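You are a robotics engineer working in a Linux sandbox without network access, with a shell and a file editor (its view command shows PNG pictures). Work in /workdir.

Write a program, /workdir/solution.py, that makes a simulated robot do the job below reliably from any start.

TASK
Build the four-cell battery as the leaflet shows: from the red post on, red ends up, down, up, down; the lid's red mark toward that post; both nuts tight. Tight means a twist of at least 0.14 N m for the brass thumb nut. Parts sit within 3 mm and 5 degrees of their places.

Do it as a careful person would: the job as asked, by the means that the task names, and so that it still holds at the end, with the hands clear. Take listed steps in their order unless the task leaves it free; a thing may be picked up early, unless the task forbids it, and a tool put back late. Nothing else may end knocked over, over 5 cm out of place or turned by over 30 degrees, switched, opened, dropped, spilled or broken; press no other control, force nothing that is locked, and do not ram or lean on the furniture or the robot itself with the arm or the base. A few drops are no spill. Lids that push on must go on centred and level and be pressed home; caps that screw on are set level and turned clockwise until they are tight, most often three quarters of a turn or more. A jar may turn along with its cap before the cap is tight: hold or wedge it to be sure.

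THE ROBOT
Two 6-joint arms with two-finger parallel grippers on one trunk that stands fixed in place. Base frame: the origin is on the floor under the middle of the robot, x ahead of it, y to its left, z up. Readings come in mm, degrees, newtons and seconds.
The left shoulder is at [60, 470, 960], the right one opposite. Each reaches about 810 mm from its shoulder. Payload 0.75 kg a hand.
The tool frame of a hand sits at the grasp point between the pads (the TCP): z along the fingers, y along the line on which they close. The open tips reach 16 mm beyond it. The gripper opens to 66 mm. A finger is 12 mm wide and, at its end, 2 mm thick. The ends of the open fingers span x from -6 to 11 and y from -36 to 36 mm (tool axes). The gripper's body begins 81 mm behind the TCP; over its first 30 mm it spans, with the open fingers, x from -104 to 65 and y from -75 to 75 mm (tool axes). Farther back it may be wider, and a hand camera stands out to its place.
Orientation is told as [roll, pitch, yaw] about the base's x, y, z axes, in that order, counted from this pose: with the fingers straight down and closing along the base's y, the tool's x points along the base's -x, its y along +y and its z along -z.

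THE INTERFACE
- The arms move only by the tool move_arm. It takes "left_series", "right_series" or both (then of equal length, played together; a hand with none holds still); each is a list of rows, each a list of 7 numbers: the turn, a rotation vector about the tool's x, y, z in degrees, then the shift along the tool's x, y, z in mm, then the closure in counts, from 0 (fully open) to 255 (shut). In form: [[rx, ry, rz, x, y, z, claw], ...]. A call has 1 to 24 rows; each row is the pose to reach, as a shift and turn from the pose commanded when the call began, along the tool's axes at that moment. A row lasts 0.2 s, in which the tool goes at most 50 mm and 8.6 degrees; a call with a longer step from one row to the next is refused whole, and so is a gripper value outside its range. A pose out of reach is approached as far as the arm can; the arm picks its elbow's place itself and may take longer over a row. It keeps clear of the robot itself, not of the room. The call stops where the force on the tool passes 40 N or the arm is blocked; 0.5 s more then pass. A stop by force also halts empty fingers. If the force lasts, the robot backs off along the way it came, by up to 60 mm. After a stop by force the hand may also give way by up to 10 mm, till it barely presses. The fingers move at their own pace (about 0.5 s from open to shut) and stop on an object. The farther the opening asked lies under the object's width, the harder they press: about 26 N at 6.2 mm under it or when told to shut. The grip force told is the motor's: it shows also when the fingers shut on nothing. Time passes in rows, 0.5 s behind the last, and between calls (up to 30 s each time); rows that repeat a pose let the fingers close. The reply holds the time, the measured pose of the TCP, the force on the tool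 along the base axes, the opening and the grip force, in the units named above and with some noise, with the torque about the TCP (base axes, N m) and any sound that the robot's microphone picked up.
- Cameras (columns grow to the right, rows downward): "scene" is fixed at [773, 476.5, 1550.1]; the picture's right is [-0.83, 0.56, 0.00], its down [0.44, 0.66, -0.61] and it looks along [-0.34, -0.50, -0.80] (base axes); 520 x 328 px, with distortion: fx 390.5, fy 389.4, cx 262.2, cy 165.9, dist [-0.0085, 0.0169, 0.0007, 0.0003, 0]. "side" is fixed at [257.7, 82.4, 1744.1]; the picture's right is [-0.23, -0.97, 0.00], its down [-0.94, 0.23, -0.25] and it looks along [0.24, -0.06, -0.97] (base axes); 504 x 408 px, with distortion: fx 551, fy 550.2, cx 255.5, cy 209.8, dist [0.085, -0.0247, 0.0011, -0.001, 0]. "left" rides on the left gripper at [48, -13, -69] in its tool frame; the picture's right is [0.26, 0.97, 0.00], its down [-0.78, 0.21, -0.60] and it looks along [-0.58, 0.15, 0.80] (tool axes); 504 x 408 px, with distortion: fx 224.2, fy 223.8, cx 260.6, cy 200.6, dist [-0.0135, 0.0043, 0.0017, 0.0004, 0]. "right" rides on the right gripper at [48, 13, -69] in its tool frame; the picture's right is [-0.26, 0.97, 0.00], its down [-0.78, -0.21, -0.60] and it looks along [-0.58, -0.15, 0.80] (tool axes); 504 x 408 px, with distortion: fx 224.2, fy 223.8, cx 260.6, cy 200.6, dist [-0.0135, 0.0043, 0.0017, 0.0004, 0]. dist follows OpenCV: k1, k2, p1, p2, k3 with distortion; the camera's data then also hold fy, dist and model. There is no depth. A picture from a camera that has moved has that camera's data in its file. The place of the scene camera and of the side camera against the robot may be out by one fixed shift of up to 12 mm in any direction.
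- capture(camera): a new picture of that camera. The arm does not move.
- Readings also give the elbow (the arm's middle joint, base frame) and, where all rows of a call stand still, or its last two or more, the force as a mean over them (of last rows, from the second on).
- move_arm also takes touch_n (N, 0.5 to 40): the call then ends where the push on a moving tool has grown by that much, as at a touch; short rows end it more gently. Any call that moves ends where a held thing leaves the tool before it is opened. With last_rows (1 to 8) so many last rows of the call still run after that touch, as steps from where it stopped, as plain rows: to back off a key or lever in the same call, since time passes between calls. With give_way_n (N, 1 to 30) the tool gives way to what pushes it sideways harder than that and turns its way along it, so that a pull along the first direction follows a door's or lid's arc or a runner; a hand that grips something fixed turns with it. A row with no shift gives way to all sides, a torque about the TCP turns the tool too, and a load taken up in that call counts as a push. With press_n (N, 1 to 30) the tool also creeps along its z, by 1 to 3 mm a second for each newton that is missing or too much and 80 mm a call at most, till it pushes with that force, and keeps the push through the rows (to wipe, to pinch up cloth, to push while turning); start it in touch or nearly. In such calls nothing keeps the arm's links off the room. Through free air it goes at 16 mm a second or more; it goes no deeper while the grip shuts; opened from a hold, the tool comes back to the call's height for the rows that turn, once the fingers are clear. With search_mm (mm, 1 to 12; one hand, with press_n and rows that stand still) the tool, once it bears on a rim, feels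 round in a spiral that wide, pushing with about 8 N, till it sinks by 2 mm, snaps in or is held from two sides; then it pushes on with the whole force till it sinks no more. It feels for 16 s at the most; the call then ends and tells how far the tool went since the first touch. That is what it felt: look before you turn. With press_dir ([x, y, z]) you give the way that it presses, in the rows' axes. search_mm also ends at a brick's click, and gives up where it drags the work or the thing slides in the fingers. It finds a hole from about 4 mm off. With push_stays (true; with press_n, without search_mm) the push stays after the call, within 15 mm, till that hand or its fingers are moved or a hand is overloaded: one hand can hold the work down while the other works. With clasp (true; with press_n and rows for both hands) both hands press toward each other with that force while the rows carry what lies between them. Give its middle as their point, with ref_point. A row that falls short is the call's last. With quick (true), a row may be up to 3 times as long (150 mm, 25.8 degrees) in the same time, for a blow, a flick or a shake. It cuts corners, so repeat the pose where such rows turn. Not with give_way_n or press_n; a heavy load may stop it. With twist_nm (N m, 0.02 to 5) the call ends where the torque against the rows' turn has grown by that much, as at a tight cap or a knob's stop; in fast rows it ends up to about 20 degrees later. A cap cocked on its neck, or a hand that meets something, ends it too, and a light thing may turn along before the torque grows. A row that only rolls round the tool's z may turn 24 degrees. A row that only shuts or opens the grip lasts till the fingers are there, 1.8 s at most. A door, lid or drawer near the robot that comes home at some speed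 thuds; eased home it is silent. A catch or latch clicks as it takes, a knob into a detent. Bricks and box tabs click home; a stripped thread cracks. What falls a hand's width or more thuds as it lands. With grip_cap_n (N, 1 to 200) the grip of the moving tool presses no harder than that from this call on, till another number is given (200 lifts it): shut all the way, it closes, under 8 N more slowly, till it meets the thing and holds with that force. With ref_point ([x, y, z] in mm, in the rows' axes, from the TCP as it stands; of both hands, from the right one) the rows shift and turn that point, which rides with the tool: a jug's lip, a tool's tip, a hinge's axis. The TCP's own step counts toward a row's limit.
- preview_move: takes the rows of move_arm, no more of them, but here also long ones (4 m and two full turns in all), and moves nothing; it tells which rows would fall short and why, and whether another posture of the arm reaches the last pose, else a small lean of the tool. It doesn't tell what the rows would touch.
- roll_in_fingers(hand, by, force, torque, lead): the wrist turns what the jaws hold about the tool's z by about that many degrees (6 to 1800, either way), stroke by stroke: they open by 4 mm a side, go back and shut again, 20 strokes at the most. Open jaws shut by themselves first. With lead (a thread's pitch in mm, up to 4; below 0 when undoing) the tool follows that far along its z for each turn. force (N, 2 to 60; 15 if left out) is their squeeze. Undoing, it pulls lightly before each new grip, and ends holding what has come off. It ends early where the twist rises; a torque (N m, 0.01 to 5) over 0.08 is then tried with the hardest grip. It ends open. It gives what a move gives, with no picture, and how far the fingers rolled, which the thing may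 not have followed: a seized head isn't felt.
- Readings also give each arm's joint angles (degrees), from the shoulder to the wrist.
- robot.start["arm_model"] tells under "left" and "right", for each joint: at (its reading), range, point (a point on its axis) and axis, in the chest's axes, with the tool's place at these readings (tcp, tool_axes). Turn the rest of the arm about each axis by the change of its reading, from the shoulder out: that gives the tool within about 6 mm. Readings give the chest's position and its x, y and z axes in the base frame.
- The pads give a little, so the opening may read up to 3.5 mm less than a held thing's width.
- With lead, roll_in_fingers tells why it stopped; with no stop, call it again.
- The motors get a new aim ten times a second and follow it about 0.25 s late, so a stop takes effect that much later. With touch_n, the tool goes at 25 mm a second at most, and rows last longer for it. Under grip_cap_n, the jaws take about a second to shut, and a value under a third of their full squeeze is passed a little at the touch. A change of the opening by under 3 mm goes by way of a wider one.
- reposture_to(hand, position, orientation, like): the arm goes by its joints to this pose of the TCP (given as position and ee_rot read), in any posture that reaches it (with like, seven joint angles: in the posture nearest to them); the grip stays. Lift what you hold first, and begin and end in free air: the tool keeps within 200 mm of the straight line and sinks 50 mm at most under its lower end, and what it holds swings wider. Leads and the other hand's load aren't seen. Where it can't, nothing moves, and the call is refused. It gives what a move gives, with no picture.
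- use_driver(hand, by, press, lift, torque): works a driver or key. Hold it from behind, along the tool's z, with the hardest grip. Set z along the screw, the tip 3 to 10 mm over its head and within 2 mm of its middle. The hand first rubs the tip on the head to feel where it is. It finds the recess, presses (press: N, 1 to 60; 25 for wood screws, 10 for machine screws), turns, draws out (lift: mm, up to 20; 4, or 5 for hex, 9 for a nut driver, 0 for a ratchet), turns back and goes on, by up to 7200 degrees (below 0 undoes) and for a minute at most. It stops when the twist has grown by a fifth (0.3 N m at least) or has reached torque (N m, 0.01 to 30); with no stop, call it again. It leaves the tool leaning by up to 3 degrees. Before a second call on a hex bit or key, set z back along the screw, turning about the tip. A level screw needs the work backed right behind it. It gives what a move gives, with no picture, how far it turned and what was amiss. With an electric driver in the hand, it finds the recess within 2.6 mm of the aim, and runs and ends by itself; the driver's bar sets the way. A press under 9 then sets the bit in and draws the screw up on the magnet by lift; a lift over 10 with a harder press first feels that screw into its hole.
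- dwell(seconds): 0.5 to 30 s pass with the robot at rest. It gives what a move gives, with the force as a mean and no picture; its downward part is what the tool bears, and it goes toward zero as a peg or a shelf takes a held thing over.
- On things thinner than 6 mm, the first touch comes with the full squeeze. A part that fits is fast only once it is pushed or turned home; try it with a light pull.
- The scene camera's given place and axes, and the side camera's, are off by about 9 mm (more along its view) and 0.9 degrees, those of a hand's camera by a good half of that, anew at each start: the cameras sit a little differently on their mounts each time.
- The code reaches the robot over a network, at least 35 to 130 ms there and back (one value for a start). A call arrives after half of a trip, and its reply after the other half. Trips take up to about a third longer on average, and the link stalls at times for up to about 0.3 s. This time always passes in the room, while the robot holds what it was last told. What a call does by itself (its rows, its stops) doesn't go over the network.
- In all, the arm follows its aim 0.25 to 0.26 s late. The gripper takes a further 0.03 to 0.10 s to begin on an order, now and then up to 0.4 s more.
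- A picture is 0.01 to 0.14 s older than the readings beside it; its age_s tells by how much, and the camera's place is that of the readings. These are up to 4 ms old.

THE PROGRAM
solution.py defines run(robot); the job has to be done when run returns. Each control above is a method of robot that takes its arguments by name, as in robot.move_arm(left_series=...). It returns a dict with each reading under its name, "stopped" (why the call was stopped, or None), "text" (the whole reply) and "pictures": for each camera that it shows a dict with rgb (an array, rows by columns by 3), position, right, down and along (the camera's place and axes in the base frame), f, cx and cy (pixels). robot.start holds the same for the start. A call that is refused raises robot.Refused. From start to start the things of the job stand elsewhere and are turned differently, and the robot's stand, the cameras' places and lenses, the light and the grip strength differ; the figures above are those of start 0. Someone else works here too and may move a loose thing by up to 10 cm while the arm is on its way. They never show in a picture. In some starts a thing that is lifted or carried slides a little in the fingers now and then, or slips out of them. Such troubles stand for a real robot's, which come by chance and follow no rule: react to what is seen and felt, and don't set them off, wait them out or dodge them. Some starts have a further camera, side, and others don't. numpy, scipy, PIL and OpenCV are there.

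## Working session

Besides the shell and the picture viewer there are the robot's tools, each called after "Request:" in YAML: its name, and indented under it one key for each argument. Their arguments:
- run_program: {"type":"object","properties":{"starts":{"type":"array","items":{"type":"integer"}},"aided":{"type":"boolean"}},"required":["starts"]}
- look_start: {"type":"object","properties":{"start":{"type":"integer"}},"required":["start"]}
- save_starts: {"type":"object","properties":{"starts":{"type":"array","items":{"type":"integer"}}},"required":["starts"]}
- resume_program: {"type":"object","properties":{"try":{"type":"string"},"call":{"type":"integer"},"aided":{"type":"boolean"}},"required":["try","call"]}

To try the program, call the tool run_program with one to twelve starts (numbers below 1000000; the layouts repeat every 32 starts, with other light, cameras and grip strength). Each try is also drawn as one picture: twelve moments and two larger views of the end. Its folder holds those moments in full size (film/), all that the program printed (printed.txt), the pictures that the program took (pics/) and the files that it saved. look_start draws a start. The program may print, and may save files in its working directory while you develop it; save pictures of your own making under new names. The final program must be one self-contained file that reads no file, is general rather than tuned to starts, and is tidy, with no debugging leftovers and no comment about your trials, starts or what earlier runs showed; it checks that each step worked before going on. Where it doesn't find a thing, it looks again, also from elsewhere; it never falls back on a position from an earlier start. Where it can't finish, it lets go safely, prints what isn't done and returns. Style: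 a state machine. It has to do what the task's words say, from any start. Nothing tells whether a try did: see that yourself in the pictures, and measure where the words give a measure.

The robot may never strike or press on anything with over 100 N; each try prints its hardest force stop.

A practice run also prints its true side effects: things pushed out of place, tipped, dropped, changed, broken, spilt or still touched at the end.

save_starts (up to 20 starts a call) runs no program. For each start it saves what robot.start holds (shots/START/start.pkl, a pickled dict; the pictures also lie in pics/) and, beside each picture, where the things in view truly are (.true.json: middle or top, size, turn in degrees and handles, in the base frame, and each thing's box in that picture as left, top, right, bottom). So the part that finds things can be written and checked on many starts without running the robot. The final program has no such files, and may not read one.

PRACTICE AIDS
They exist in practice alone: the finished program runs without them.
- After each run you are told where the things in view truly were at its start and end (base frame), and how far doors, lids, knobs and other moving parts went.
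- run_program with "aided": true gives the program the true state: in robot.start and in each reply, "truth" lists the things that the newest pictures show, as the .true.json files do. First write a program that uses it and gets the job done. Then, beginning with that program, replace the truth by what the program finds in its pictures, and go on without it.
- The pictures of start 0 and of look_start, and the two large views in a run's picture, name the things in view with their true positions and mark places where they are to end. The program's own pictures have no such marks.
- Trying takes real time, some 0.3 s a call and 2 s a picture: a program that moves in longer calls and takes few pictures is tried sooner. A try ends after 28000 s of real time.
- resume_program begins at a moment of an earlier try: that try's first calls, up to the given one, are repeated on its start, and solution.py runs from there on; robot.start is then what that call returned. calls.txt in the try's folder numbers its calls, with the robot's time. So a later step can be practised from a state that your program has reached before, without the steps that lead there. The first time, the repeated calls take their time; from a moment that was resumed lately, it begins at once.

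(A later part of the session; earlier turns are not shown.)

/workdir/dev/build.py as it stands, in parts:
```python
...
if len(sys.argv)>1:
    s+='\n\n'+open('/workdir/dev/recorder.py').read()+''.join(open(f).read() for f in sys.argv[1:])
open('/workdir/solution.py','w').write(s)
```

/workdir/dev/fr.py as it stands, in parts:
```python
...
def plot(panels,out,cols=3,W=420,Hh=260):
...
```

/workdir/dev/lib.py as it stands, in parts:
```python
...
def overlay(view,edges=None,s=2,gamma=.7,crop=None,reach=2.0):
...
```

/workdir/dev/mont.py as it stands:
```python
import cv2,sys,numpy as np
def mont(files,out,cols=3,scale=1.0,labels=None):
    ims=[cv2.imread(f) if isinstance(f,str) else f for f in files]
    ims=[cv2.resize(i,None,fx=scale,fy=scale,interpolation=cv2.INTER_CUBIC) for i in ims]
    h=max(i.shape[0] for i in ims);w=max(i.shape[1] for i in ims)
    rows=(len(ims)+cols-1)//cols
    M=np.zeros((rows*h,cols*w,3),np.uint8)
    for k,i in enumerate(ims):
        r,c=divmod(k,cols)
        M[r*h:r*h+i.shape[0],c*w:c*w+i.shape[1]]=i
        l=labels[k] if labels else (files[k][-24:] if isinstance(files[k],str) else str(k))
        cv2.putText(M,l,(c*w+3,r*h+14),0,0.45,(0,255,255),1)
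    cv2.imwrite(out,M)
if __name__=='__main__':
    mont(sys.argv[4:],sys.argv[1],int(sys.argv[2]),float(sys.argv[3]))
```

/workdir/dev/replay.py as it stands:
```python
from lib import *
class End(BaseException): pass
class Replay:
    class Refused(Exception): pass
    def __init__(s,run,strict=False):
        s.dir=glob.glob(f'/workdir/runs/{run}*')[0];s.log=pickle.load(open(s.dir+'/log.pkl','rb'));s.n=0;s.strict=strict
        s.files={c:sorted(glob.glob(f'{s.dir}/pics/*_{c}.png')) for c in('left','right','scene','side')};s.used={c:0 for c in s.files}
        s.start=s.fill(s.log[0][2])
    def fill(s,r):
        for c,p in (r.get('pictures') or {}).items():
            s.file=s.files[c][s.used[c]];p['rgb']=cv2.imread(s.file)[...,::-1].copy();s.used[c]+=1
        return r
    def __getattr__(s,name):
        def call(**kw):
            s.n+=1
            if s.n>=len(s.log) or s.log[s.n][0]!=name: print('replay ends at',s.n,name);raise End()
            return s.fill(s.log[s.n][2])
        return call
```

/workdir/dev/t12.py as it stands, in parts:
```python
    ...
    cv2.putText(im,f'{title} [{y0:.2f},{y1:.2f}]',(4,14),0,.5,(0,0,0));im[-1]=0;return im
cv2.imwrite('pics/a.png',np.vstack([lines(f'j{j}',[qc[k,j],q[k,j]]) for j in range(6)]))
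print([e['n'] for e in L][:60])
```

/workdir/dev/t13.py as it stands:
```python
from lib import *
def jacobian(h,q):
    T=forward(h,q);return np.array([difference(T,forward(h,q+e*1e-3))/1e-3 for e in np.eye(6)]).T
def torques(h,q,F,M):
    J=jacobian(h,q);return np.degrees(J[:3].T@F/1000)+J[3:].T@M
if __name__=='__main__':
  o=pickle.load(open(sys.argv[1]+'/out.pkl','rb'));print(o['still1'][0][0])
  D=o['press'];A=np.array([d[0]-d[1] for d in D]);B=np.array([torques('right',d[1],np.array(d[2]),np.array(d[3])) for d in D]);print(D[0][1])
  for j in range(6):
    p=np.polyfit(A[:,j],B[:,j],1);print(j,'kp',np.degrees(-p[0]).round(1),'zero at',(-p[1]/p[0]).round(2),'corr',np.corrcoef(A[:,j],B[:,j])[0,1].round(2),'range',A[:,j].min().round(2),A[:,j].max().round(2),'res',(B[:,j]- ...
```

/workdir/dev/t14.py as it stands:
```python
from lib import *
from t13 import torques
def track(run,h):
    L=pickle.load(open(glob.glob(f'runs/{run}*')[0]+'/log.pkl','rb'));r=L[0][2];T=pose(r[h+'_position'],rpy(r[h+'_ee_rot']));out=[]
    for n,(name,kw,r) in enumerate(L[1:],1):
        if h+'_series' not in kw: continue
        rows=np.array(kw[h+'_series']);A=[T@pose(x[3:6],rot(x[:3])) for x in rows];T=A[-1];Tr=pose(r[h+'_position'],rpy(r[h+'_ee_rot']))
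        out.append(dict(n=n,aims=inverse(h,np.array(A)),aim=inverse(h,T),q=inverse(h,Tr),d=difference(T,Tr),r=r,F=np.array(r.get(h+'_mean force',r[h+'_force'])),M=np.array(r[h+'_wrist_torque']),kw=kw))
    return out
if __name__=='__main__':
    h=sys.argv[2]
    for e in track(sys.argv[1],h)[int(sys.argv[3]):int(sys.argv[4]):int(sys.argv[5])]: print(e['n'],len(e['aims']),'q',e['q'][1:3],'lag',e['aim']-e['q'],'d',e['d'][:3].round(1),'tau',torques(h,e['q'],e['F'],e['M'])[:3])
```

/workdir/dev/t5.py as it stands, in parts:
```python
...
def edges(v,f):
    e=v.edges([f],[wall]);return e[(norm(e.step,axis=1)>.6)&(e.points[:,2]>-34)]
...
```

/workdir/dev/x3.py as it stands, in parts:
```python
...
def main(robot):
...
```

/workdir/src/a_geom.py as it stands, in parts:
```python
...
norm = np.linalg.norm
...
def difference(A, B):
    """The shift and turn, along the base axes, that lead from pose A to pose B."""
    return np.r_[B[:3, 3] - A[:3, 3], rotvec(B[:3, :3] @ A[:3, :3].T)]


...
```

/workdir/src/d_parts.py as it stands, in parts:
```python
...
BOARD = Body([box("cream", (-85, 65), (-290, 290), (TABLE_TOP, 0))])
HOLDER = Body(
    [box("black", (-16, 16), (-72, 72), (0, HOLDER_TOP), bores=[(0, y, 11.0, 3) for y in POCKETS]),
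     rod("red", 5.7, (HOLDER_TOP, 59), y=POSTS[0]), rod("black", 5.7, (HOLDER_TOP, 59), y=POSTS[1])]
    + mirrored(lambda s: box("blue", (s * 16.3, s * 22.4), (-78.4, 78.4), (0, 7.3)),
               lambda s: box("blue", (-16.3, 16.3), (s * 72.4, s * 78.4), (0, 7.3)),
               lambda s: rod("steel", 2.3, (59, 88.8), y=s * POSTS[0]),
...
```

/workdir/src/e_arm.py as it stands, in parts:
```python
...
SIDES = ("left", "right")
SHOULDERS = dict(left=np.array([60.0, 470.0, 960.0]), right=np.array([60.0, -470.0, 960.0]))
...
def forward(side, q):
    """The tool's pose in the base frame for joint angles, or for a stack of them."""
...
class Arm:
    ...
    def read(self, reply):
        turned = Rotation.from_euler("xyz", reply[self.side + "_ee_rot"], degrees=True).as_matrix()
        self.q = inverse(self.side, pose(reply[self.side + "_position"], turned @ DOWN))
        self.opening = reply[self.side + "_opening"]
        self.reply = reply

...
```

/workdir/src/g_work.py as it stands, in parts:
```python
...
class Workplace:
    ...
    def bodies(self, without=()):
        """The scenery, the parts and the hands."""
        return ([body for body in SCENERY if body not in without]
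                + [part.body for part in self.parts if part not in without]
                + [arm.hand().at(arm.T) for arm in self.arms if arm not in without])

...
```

Request:
run_program:
  starts: [19]
  aided: true

```text
start 19: the program ran to its end; ended at 477 s after 229 calls; force stops 1, the hardest at 40 N; side effects: lp cell3 is still touched; picture: runs/011_start19/film.png
truly, at the start (base frame, mm): teal cell middle [490.0, 250.0, 769.0], turned 0.0 degrees; teal cell middle [490.0, 145.0, 769.0], turned 0.0 degrees; teal cell middle [550.0, 250.0, 769.0], turned 0.0 degrees; teal cell middle [550.0, 145.0, 769.0], turned 0.0 degrees; white spacer middle [490.0, -175.0, 763.0], turned -90.0 degrees; grey contact lid middle [560.0, -175.0, 774.0], turned -90.0 degrees; brass thumb nut middle [473.0, 24.0, 766.0], turned 52.0 degrees; brass thumb nut middle [453.0, 107.0, 766.0], turned 144.0 degrees; roll stick middle [545.0, 402.0, 816.0], turned to -0.0 degrees (shut -25.0, open 25.0); cell holder middle [535.0, 10.0, 807.0], turned -90.0 degrees; cream pack board middle [525.0, 10.0, 758.0], turned -90.0 degrees; transmitter power button middle [545.0, 450.0, 792.0], slid to -0.0 (shut 0.0, open 2.0); radio transmitter middle [567.0, 450.0, 771.0], turned -90.0 degrees; cell leaflet middle [705.0, 40.0, 883.0], turned -90.0 degrees
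truly, at the end (base frame, mm): teal cell middle [490.0, 250.0, 769.0], turned 0.0 degrees; teal cell middle [490.0, 145.0, 769.0], turned 0.0 degrees; teal cell middle [550.0, 250.0, 769.0], turned 0.0 degrees; teal cell middle [539.0, 58.0, 849.0], turned -7.0 degrees; white spacer middle [490.0, -175.0, 763.0], turned -90.0 degrees; grey contact lid middle [560.0, -175.0, 774.0], turned -90.0 degrees; brass thumb nut middle [473.0, 24.0, 766.0], turned 52.0 degrees; brass thumb nut middle [453.0, 107.0, 766.0], turned 144.0 degrees; cell holder middle [524.0, 11.0, 809.0], turned -90.0 degrees; cream pack board middle [525.0, 10.0, 758.0], turned -90.0 degrees; cell leaflet middle [705.0, 40.0, 883.0], turned -90.0 degrees; roll stick middle [545.0, 402.0, 816.0], turned to -0.0 degrees (shut -25.0, open 25.0); transmitter power button middle [545.0, 450.0, 792.0], slid to -0.0 (shut 0.0, open 2.0); radio transmitter middle [567.0, 450.0, 771.0], turned -90.0 degrees; motor bell middle [836.0, -179.0, 925.0], turned to 0.0 degrees (shut 0.0, open 360.0); red propeller nut middle [836.0, -179.0, 947.0], turned -90.0 degrees
truly, parts that move: roll stick turns from -25 (shut) to 25 (open) degrees: -0 at the start, -0 to -0 on the way, -0 at the end; transmitter power button slides from 0 (shut) to 2 (open) mm: -0 at the start, -0 to -0 on the way, -0 at the end; tare button slides from 0 (shut) to 2 (open) mm: -0 at the start, -0 to -0 on the way, -0 at the end; top parts cabinet drawer slides from 0 (shut) to 315 (open) mm: 0 at the start, 0 to 0 on the way, 0 at the end; motor bell turns from 0 (shut) to 360 (open) degrees: 0 at the start, 0 to 0 on the way, 0 at the end; pliers handle turns from 0 (shut) to 35 (open) degrees: 0 at the start, 0 to 0 on the way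, 0 at the end; throttle stick turns from -25 (shut) to 25 (open) degrees: -25 at the start, -25 to -25 on the way, -25 at the end
.7, 45.8], [-2.2, -2.1, 65.3], [-1.2, -0.9, 66.1], [-1.1, -1.5, 65.6]]
rub2/1.3 None own [-1.9 -2.2 -4.   0.4 -0.1] obs [] 0.71 err [ 0.7 -1. ] [[-5.8, -6.4, 41.0], [-4.6, -4.1, 57.7], [-3.5, -3.2, 59.9], [-4.6, -5.9, 38.5], [-6.4, -7.4, 32.3], [-4.6, -4.3, 43.8]]
rub2/1.3 None own [ 0.5  0.1 -1.1  0.4 -0.4] obs [] 0.77 err [0.7 0.9] [[-4.1, -3.9, 41.9], [-4.9, -5.2, 45.2], [-5.0, -5.2, 45.4], [-3.4, -3.3, 57.3], [-7.4, -8.0, 31.4], [-5.6, -4.8, 52.5]]
rub2/1.3 None own [ 0.4  0.4 -1.6  0.3  0.2] obs [] 0.8 err [0.2 0.3] [[-5.0, -6.6, 32.3], [-4.6, -4.3, 39.8], [-5.5, -4.3, 43.9], [-2.8, -2.0, 55.5], [-4.2, -4.7, 43.6], [-2.8, -2.3, 53.1]]
RES rub2/1.3 [None, None, 3, 1, None, None, None, None]
fun- None own [ 2.5  2.4  0.8 -0.2 -0.1] obs [] 0.03 err [-0.3 -1.5] [[-2.1, 1.3, 43.2], [-7.3, -7.8, 26.3]]
fun- 1 own [-0.9 -1.  -1.4 -0.5  0.4] obs [] 0.75 err [-0.1 -0.6] [[-16.0, -11.1, 14.9], [-3.6, -3.0, 2.5]]
fun- 1 own [ 2.9  3.4  2.5  0.5 -0.5] obs [] 0.12 err [ 0.9 -0.2] [[-0.0, 0.5, 13.6], [-2.7, -3.0, 4.9]]
fun- None own [-1.2 -0.3 -0.7  1.5  0.6] obs [] 0.06 err [ 0.1 -0.7] [[0.9, 0.4, 13.6], [-0.9, -2.5, 12.1]]
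fun- 1 own [ 0.  0.  0.  0. -0.] obs [] 0.08 err [-0.4 -0. ] [[0.9, -1.0, 12.7], [-0.1, -2.9, 11.5]]
fun- 1 own [-1.2 -1.  -0.9 -0.2  0.3] obs [] 0.07 err [-1.2  0.2] [[2.2, -2.7, 10.8], [0.8, -4.7, 9.5]]
fun- 1 own [ 1.1  0.9  0.9  0.2 -0.3] obs [] 0.1 err [-0.1 -0.9] [[2.9, -1.6, 10.8], [1.0, -5.8, 8.1]]
fun- 1 own [-1.2 -1.1 -1.  -0.2  0.3] obs [] 0.04 err [-1.9  0.4] [[2.8, -2.7, 9.8], [1.2, -10.9, 0.0]]
RES fun- [None, 1, 1, None, 1, 1, 1, 1]
fun+ None own [ 1.1  0.9  0.9  0.2 -0.3] obs [] 0.0 err [-0.2 -0.4] [[-24.0, -25.6, 43.4], [-23.1, -23.6, 43.5]]
fun+ None own [ 0.  0.  0.  0. -0.] obs [] 0.04 err [-0.2  1.5] [[-25.0, -26.2, 44.2], [-25.4, -26.1, 33.4]]
fun+ None own [0. 0. 0. 0. 0.] obs [] 0.06 err [-0.   0.1] [[-23.1, -24.3, 45.0], [-25.6, -26.5, 30.0]]
fun+ None own [0. 0. 0. 0. 0.] obs [] 0.1 err [-1.2  1.3] [[-25.6, -27.1, 39.6], [-27.0, -27.9, 19.4]]
fun+ None own [0. 0. 0. 0. 0.] obs [] 0.03 err [0.7 0.9] [[-26.5, -27.5, 41.4], [-27.4, -28.8, 22.6]]
fun+ None own [0. 0. 0. 0. 0.] obs [] 0.03 err [0.  0.7] [[-25.4, -26.7, 41.8], [-25.8, -25.9, 34.3]]
fun+ None own [0. 0. 0. 0. 0.] obs [] 0.09 err [0.3 0.5] [[-24.8, -26.3, 40.9], [-23.9, -25.0, 43.7]]
fun+ None own [0. 0. 0. 0. 0.] obs [] 0.12 err [-0.1 -1.2] [[-25.2, -26.6, 36.7], [-23.9, -24.5, 32.3]]
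RES fun+ [None, None, None, None, None, None, None, None]
calls 229 cpu 34
```

```bash
cd /workdir && head -24 runs/011_start19/printed.txt | cut -c1-210; python3 dev/t14.py 011_start19 right 14 36 1 | cut -c1-150
```

```text
left [-6.26 -7.17  1.52 -0.39] off [ 0.4  -0.18 -0.43 -3.14  1.63 -4.19] mount [-3.64  3.03 -0.31]
right [-3.68 -3.16 -2.06 -0.39] off [-0.84  0.31 -0.01  1.03  2.42  2.02] mount [ 7.35  2.31 -3.02]
cell handover to right 0.5 1.6 15@90 40@-113
  pick fit 0.81 [-0.38  0.47  0.64 -0.32 -0.    0.17]
  at grasp miss [ 0.88 -1.37  0.26 -0.08 -0.09 -0.5 ]
  opening 19.8 33.4
  in hand 0.7 [ 1.7  -0.15 -1.11  0.04  0.25 -0.19] opening 19.8
  meeting 0.7 [-50.   0.  80.] 24@94 61@-104
  giver fit 0.75 [-0.1   0.62  0.98  2.1   0.81 -0.21]
  taker fit 0.69 [ 0.81 -1.1   0.3  -0.69 -0.26  0.15]
  at grasp miss [-1.55  0.72 -0.01  0.21  0.78  0.34] None
  opening 19.9
  in hand 0.56 [-1.86  0.24 -0.82 -0.38 -1.79 -0.47] opening 19.9
  place cost 0.5
rub3/2 1 own [-0.6  0.   0.9 -0.  -0.4] obs [] 0.77 err [ 0.1 -0.1] [[-2.3, -0.6, 13.5], [-1.8, -1.1, 2.0]]
rub3/2 0 own [-0.6 -0.6  0.4 -0.3  0.1] obs [] 0.8 err [1.  0.8] [[-2.0, -2.6, 5.5]]
rub3/2 0 own [-0.9 -1.   0.5  0.3  0. ] obs [] 0.8 err [-0.5  0. ] [[-1.5, -2.5, 7.9]]
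rub3/2 0 own [-0.   0.6  0.1  1.6 -1.6] obs [] 0.77 err [-1.  -0.6] [[-0.5, -1.1, 9.9]]
rub3/2 0 own [ 0.2  0.4 -0.   1.3 -0.8] obs [] 0.76 err [0.3 0.8] [[-2.2, -2.5, 5.7]]
rub3/2 0 own [-0.6 -1.2  0.3  0.4  0.1] obs [] 0.81 err [-0.5  0.3] [[-1.1, -2.4, 6.0]]
rub3/2 1 own [ 0.   0.3 -0.2  1.2 -1.1] obs [] 0.71 err [-0.6 -0.7] [[-1.7, -1.2, 14.2], [-2.0, -2.0, 5.4]]
rub3/2 None own [ 0.3  0.5 -2.   2.7 -1.7] obs [] 0.7 err [-0.1  0.4] [[4.8, 2.8, 55.9], [4.4, 5.5, 67.0], [-4.3, -5.5, 15.7], [0.7, 0.7, 42.4], [0.3, 0.3, 41.5], [5.7, 6.7, 72.9]]
RES rub3/2 [1, 0, 0, 0, 0, 0, 1, None]
rub2/1.3 None own [-1.5 -1.2 -5.1 -0.5  0.7] obs [] 0.56 err [1.2 1.6] [[-0.4, 1.2, 45.5], [1.0, 0.1, 44.5], [3.4, 4.0, 69.6], [3.6, 3.6, 69.7], [4.7, 4.5, 71.6], [-6.2, -6.5, 17.1]]
47 6 q [56.89 48.51] lag [-0.15  0.89  0.52 -0.39 -0.48 -0.4 ] d [-0.2  4.1 13.8] tau [-0.27 -3.78 -1.99]
48 15 q [58.43 47.48] lag [-0.19 -1.29  0.74 -0.4  -0.17  0.21] d [ -2.5   2.1 -10.5] tau [-0.49 -1.69 -2.98]
49 8 q [57.76 47.57] lag [-0.05 -2.06  0.56 -0.13 -0.14 -0.06] d [ -2.3  -0.9 -21.4] tau [-0.42  0.96 -1.43]
52 6 q [59.05 45.21] lag [-0.1  -0.79  0.18 -0.34 -0.29 -0.18] d [-2.7  0.2 -8.8] tau [0.28 0.41 0.31]
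53 7 q [58.31 45.51] lag [-0.13 -2.    0.37  0.1   0.01 -0.03] d [ -2.6  -0.8 -21.8] tau [-0.06  1.12 -1.08]
56 6 q [58.81 45.1 ] lag [-0.11 -0.56 -0.05 -0.08  0.14 -0.07] d [-1.8  0.3 -6.8] tau [0.28 1.38 0.83]
57 6 q [58.67 44.06] lag [-0.1  -2.   -0.07  0.1  -0.12 -0.08] d [ -3.8  -2.3 -25.3] tau [0.66 2.3  0.95]
60 6 q [59.89 42.11] lag [-0.12  0.36  0.41 -0.37  0.06 -0.07] d [0.1 3.4 7.6] tau [ 0.09 -1.59 -1.12]
61 5 q [59.76 39.85] lag [-0.15 -1.56  0.5   0.11 -0.71 -0.09] d [ -3.6  -0.7 -17. ] tau [-0.45  2.33  1.72]
64 6 q [62.78 36.37] lag [ 0.07 -0.26  1.17 -0.32 -0.9  -0.1 ] d [0.6 1.2 3.7] tau [0.33 0.28 1.32]
65 7 q [62.19 36.48] lag [-0.09 -2.36  0.71  0.19 -0.64 -0.18] d [ -3.4  -2.  -25.2] tau [0.22 2.76 0.98]
68 6 q [62.94 35.86] lag [ 0.06 -1.55  0.41 -0.25 -0.29 -0.04] d [ -1.8  -1.8 -16.6] tau [-0.27  2.57  1.66]
69 7 q [62.21 34.93] lag [-0.22 -1.85  0.04 -0.03 -0.05 -0.07] d [ -4.4  -0.4 -22.5] tau [-0.19  0.99 -1.32]
72 6 q [64.51 30.67] lag [-0.14  0.29  1.34 -0.26 -1.28 -0.39] d [-1.   3.1 10.9] tau [ 0.52 -3.64 -1.02]
73 15 q [66.11 28.93] lag [-0.02 -0.53  1.09 -0.31 -0.89  0.1 ] d [-1.1  0.9 -0.2] tau [0.44 0.55 1.66]
74 7 q [65.54 27.75] lag [-0.15 -2.46  1.17  0.14 -0.75 -0.23] d [ -3.3  -0.9 -23.4] tau [-0.13  1.63  0.28]
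77 6 q [66.21 19.26] lag [ 0.13  7.74 -7.12 -0.66  3.48  0.49] d [ 4.3  3.8 51.8] tau [ 0.17 -2.76  0.88]
78 15 q [67.63 14.45] lag [ 0.03  3.61 -0.23 -0.08 -0.24 -0.37] d [ 2.9  2.9 42.5] tau [ 0.12 -4.74 -2.22]
79 15 q [67.76 22.7 ] lag [-0.02 -0.63  3.12 -0.45 -1.56 -0.25] d [ 1.2  4.1 11.5] tau [ 0.33 -4.89 -3.02]
80 15 q [66.96 19.82] lag [-0.06  5.65 -5.05 -0.14  2.43  0.06] d [ 2.5  3.4 38.3] tau [ 0.01 -3.37 -0.67]
81 15 q [67.01 19.9 ] lag [ 0.13  3.82 -1.51 -0.52  0.59 -0.05] d [ 3.5  3.3 37.4] tau [ 0.22 -3.17 -0.5 ]
82 15 q [66.5  15.85] lag [ 0.17  1.99  3.89 -0.34 -2.17 -0.37] d [ 4.6  4.1 48.3] tau [ 0.22 -4.28 -0.98]
```

View /workdir/runs/011_start19/film.png

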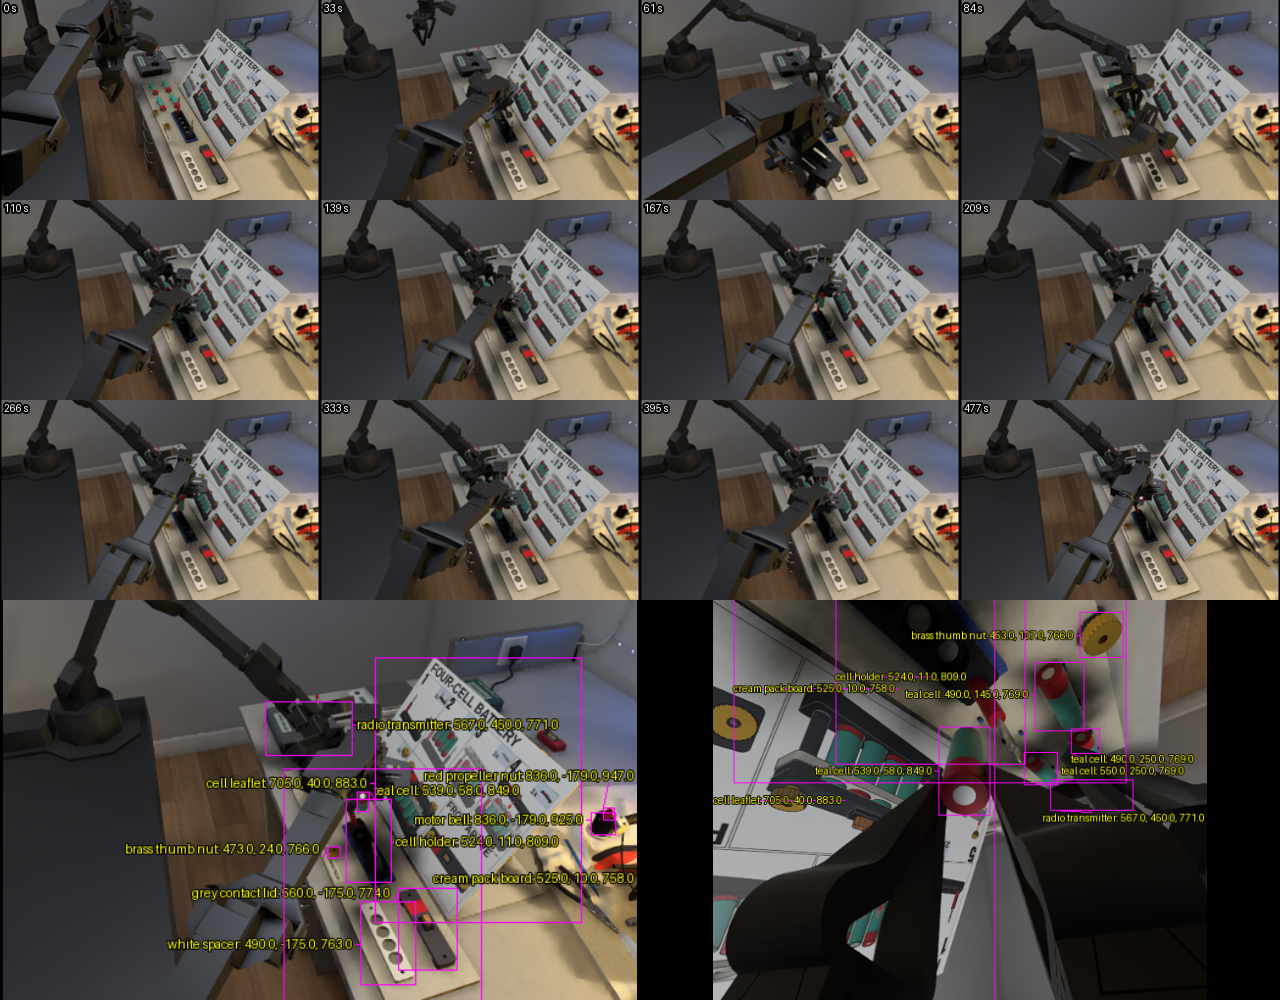

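```bash
cd /workdir && cat > dev/t15.py <<'E'
from replay import *
for f in ('recorder','x0','x3'): exec(open(f'dev/{f}.py').read())
import builtins;pr=builtins.print
old=Workplace.refit;recs=[]
def refit(self,part,view,cov,least=.45):
    T0=part.T;f=old(self,part,view,cov,least)
    recs.append((R.file[-13:],view,T0,part.T,f,part.body,self.bodies([part])));return f
Workplace.refit=refit
R=Replay('011_start19');R.log=R.log[:90];print=lambda *a:None
try: main(R)
except End: pass
for n,v,T0,T1,f,b,O in recs: pr(n,difference(T0,T1),'sd',np.sqrt(np.diag(f.covariance))[:5],round(f.share,2),f.count)
ims=[overlay(v,[v.edges([b],O),v.edges([HOLDER,BOARD],[x for x in O if x not in(HOLDER,BOARD)]+[b])],s=2,crop=((252,140),380,280)) for n,v,T0,T1,f,b,O in recs[5:9]]
mont(ims,'pics/a.png',2,1)
E
python3 dev/t15.py
```

```text
replay ends at 90 move_arm
/028_left.png [-0.38  0.47  0.64 -0.32 -0.    0.17] sd [0.14 0.57 0.7  0.64 1.  ] 0.81 98
/035_left.png [ 0.68  0.54  0.89  0.16  0.   -0.33] sd [0.17 0.39 0.43 0.58 3.  ] 0.7 69
/037_left.png [-0.1   0.62  0.98  2.1   0.81 -0.21] sd [0.19 0.36 0.35 1.25 2.79] 0.75 81
042_right.png [ 0.81 -1.1   0.3  -0.69 -0.26  0.15] sd [0.58 0.73 0.78 0.93 1.43] 0.69 54
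050_right.png [-0.26 -0.7   0.01 -0.52 -0.33 -1.01] sd [0.63 0.95 0.91 1.34 2.8 ] 0.56 69
059_right.png [-0.   -0.33  0.07 -0.05 -0.3  -0.  ] sd [0.35 0.39 0.27 0.5  0.46] 0.58 83
/060_left.png [-0.14  0.13 -0.21 -0.29  0.49 -0.02] sd [0.28 0.42 0.27 0.55 0.49] 0.77 44
065_right.png [-0.6  -0.91  0.05 -0.25  0.05  0.  ] sd [0.5  0.63 0.55 1.29 1.  ] 0.66 78
/066_left.png [ 1.06  0.94 -0.01  1.04 -1.01 -0.06] sd [0.28 0.48 0.3  0.66 0.51] 0.8 44
070_right.png [-0.98 -0.89  0.41  0.34  0.05 -0.  ] sd [0.45 0.56 0.28 0.79 0.63] 0.8 99
/071_left.png [ 0.99  0.92 -0.16  0.24 -0.23 -0.01] sd [0.28 0.47 0.31 0.62 0.49] 0.8 43
074_right.png [ 0.23  0.48  0.05  1.57 -1.58  0.  ] sd [0.33 0.39 0.27 0.49 0.42] 0.59 84
/075_left.png [-0.02  0.09 -0.14 -0.46  0.47 -0.02] sd [0.26 0.41 0.27 0.53 0.45] 0.77 54
079_right.png [ 0.18  0.18  0.06  1.28 -0.87 -0.01] sd [0.31 0.37 0.25 0.47 0.42] 0.63 90
/080_left.png [-0.36 -0.12  0.01 -0.04  0.35 -0.  ] sd [0.27 0.45 0.31 0.58 0.48] 0.76 38
083_right.png [-0.65 -0.82  0.3   0.46  0.1  -0.01] sd [0.42 0.54 0.26 0.71 0.54] 0.81 101
/084_left.png [ 1.01  0.96 -0.29  0.24 -0.24 -0.01] sd [0.28 0.48 0.3  0.63 0.49] 0.81 48
088_right.png [ 0.25  0.47 -0.06  1.2  -1.07 -0.01] sd [0.3  0.37 0.26 0.45 0.4 ] 0.63 89
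/089_left.png [-0.39 -0.18  0.02 -0.01  0.23  0.  ] sd [0.27 0.43 0.3  0.58 0.52] 0.71 42
094_right.png [ 0.65  0.9  -1.42  2.73 -1.69  0.  ] sd [0.31 0.37 0.27 0.47 0.43] 0.61 80
/095_left.png [-0.09 -0.27  0.29 -0.13  0.11  0.  ] sd [0.27 0.43 0.29 0.6  0.52] 0.7 35
105_right.png [-0.09 -0.25 -4.13 -0.32  0.32  0.  ] sd [0.36 0.44 0.37 0.49 0.43] 0.67 88
/106_left.png [-1.56 -1.47  1.17  0.37  0.26  0.06] sd [0.3  0.44 0.31 0.62 0.52] 0.56 41
```

View /workdir/pics/a.png

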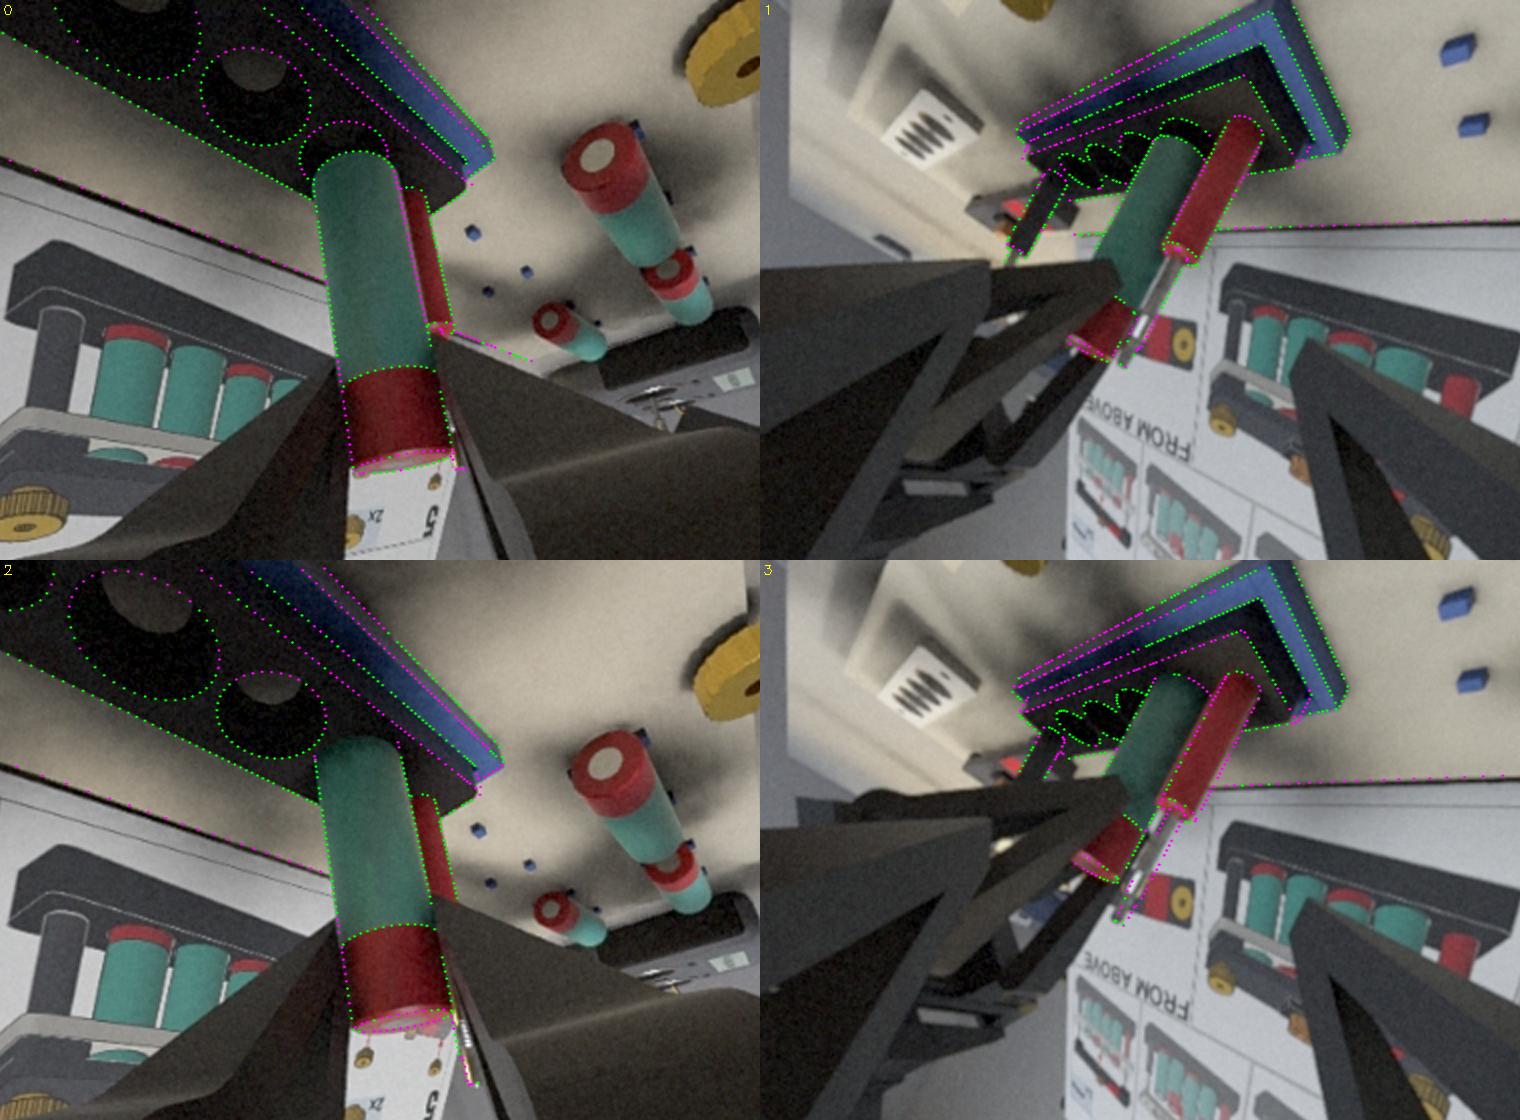

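```bash
cd /workdir && cat > dev/t16.py <<'E'
from lib import *
from t14 import track
from fr import plot
D=[]
for run,top in [a.split(':') for a in sys.argv[1:]]:
  for h in SIDES:
    E=track(run,h)
    for p,e in zip(E,E[1:]):
        if e['n']>int(top): break
        A=np.vstack([p['aim'],e['aims']]);q=e['q']
        if q[4]<14 or abs(e['aim']-q).max()>4 or abs(A[-1]-A[-2]).max()>.01: continue
        k=len(A)-1
        while k>0 and abs(A[k]-A[-1]).max()<.01: k-=1
        last=A[-1]-A[max(0,k-3)];speed=abs(A[-1]-A[k])
        r=norm(forward(h,q)[:2,3]-SHOULDERS[h][:2])
        D.append((run+h,last,q-p['q'],e['aim']-q,r,speed,q))
keys=sorted({d[0] for d in D});print(len(D),keys)
P=[]
for j in range(6):
    S=[]
    for sg in(1,-1):
        X=[d for d in D if d[1][j]*sg>(.2,.5,.5,.5,.5,.5)[j] and d[2][j]*sg>.2]
        S.append((np.array([d[4] if j in(1,2) else d[5][j]*sg for d in X]),np.array([d[3][j] for d in X])))
    P.append((f'j{j}',S))
plot(P,'pics/a.png',W=500,Hh=380)
E
python3 dev/t16.py 008_start1:56 008_start1:56 011_start19:46 010_start1:4 010_start7:4
```

```text
100 ['008_start1left', '008_start1right', '010_start1right', '010_start7right', '011_start19left', '011_start19right']
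```

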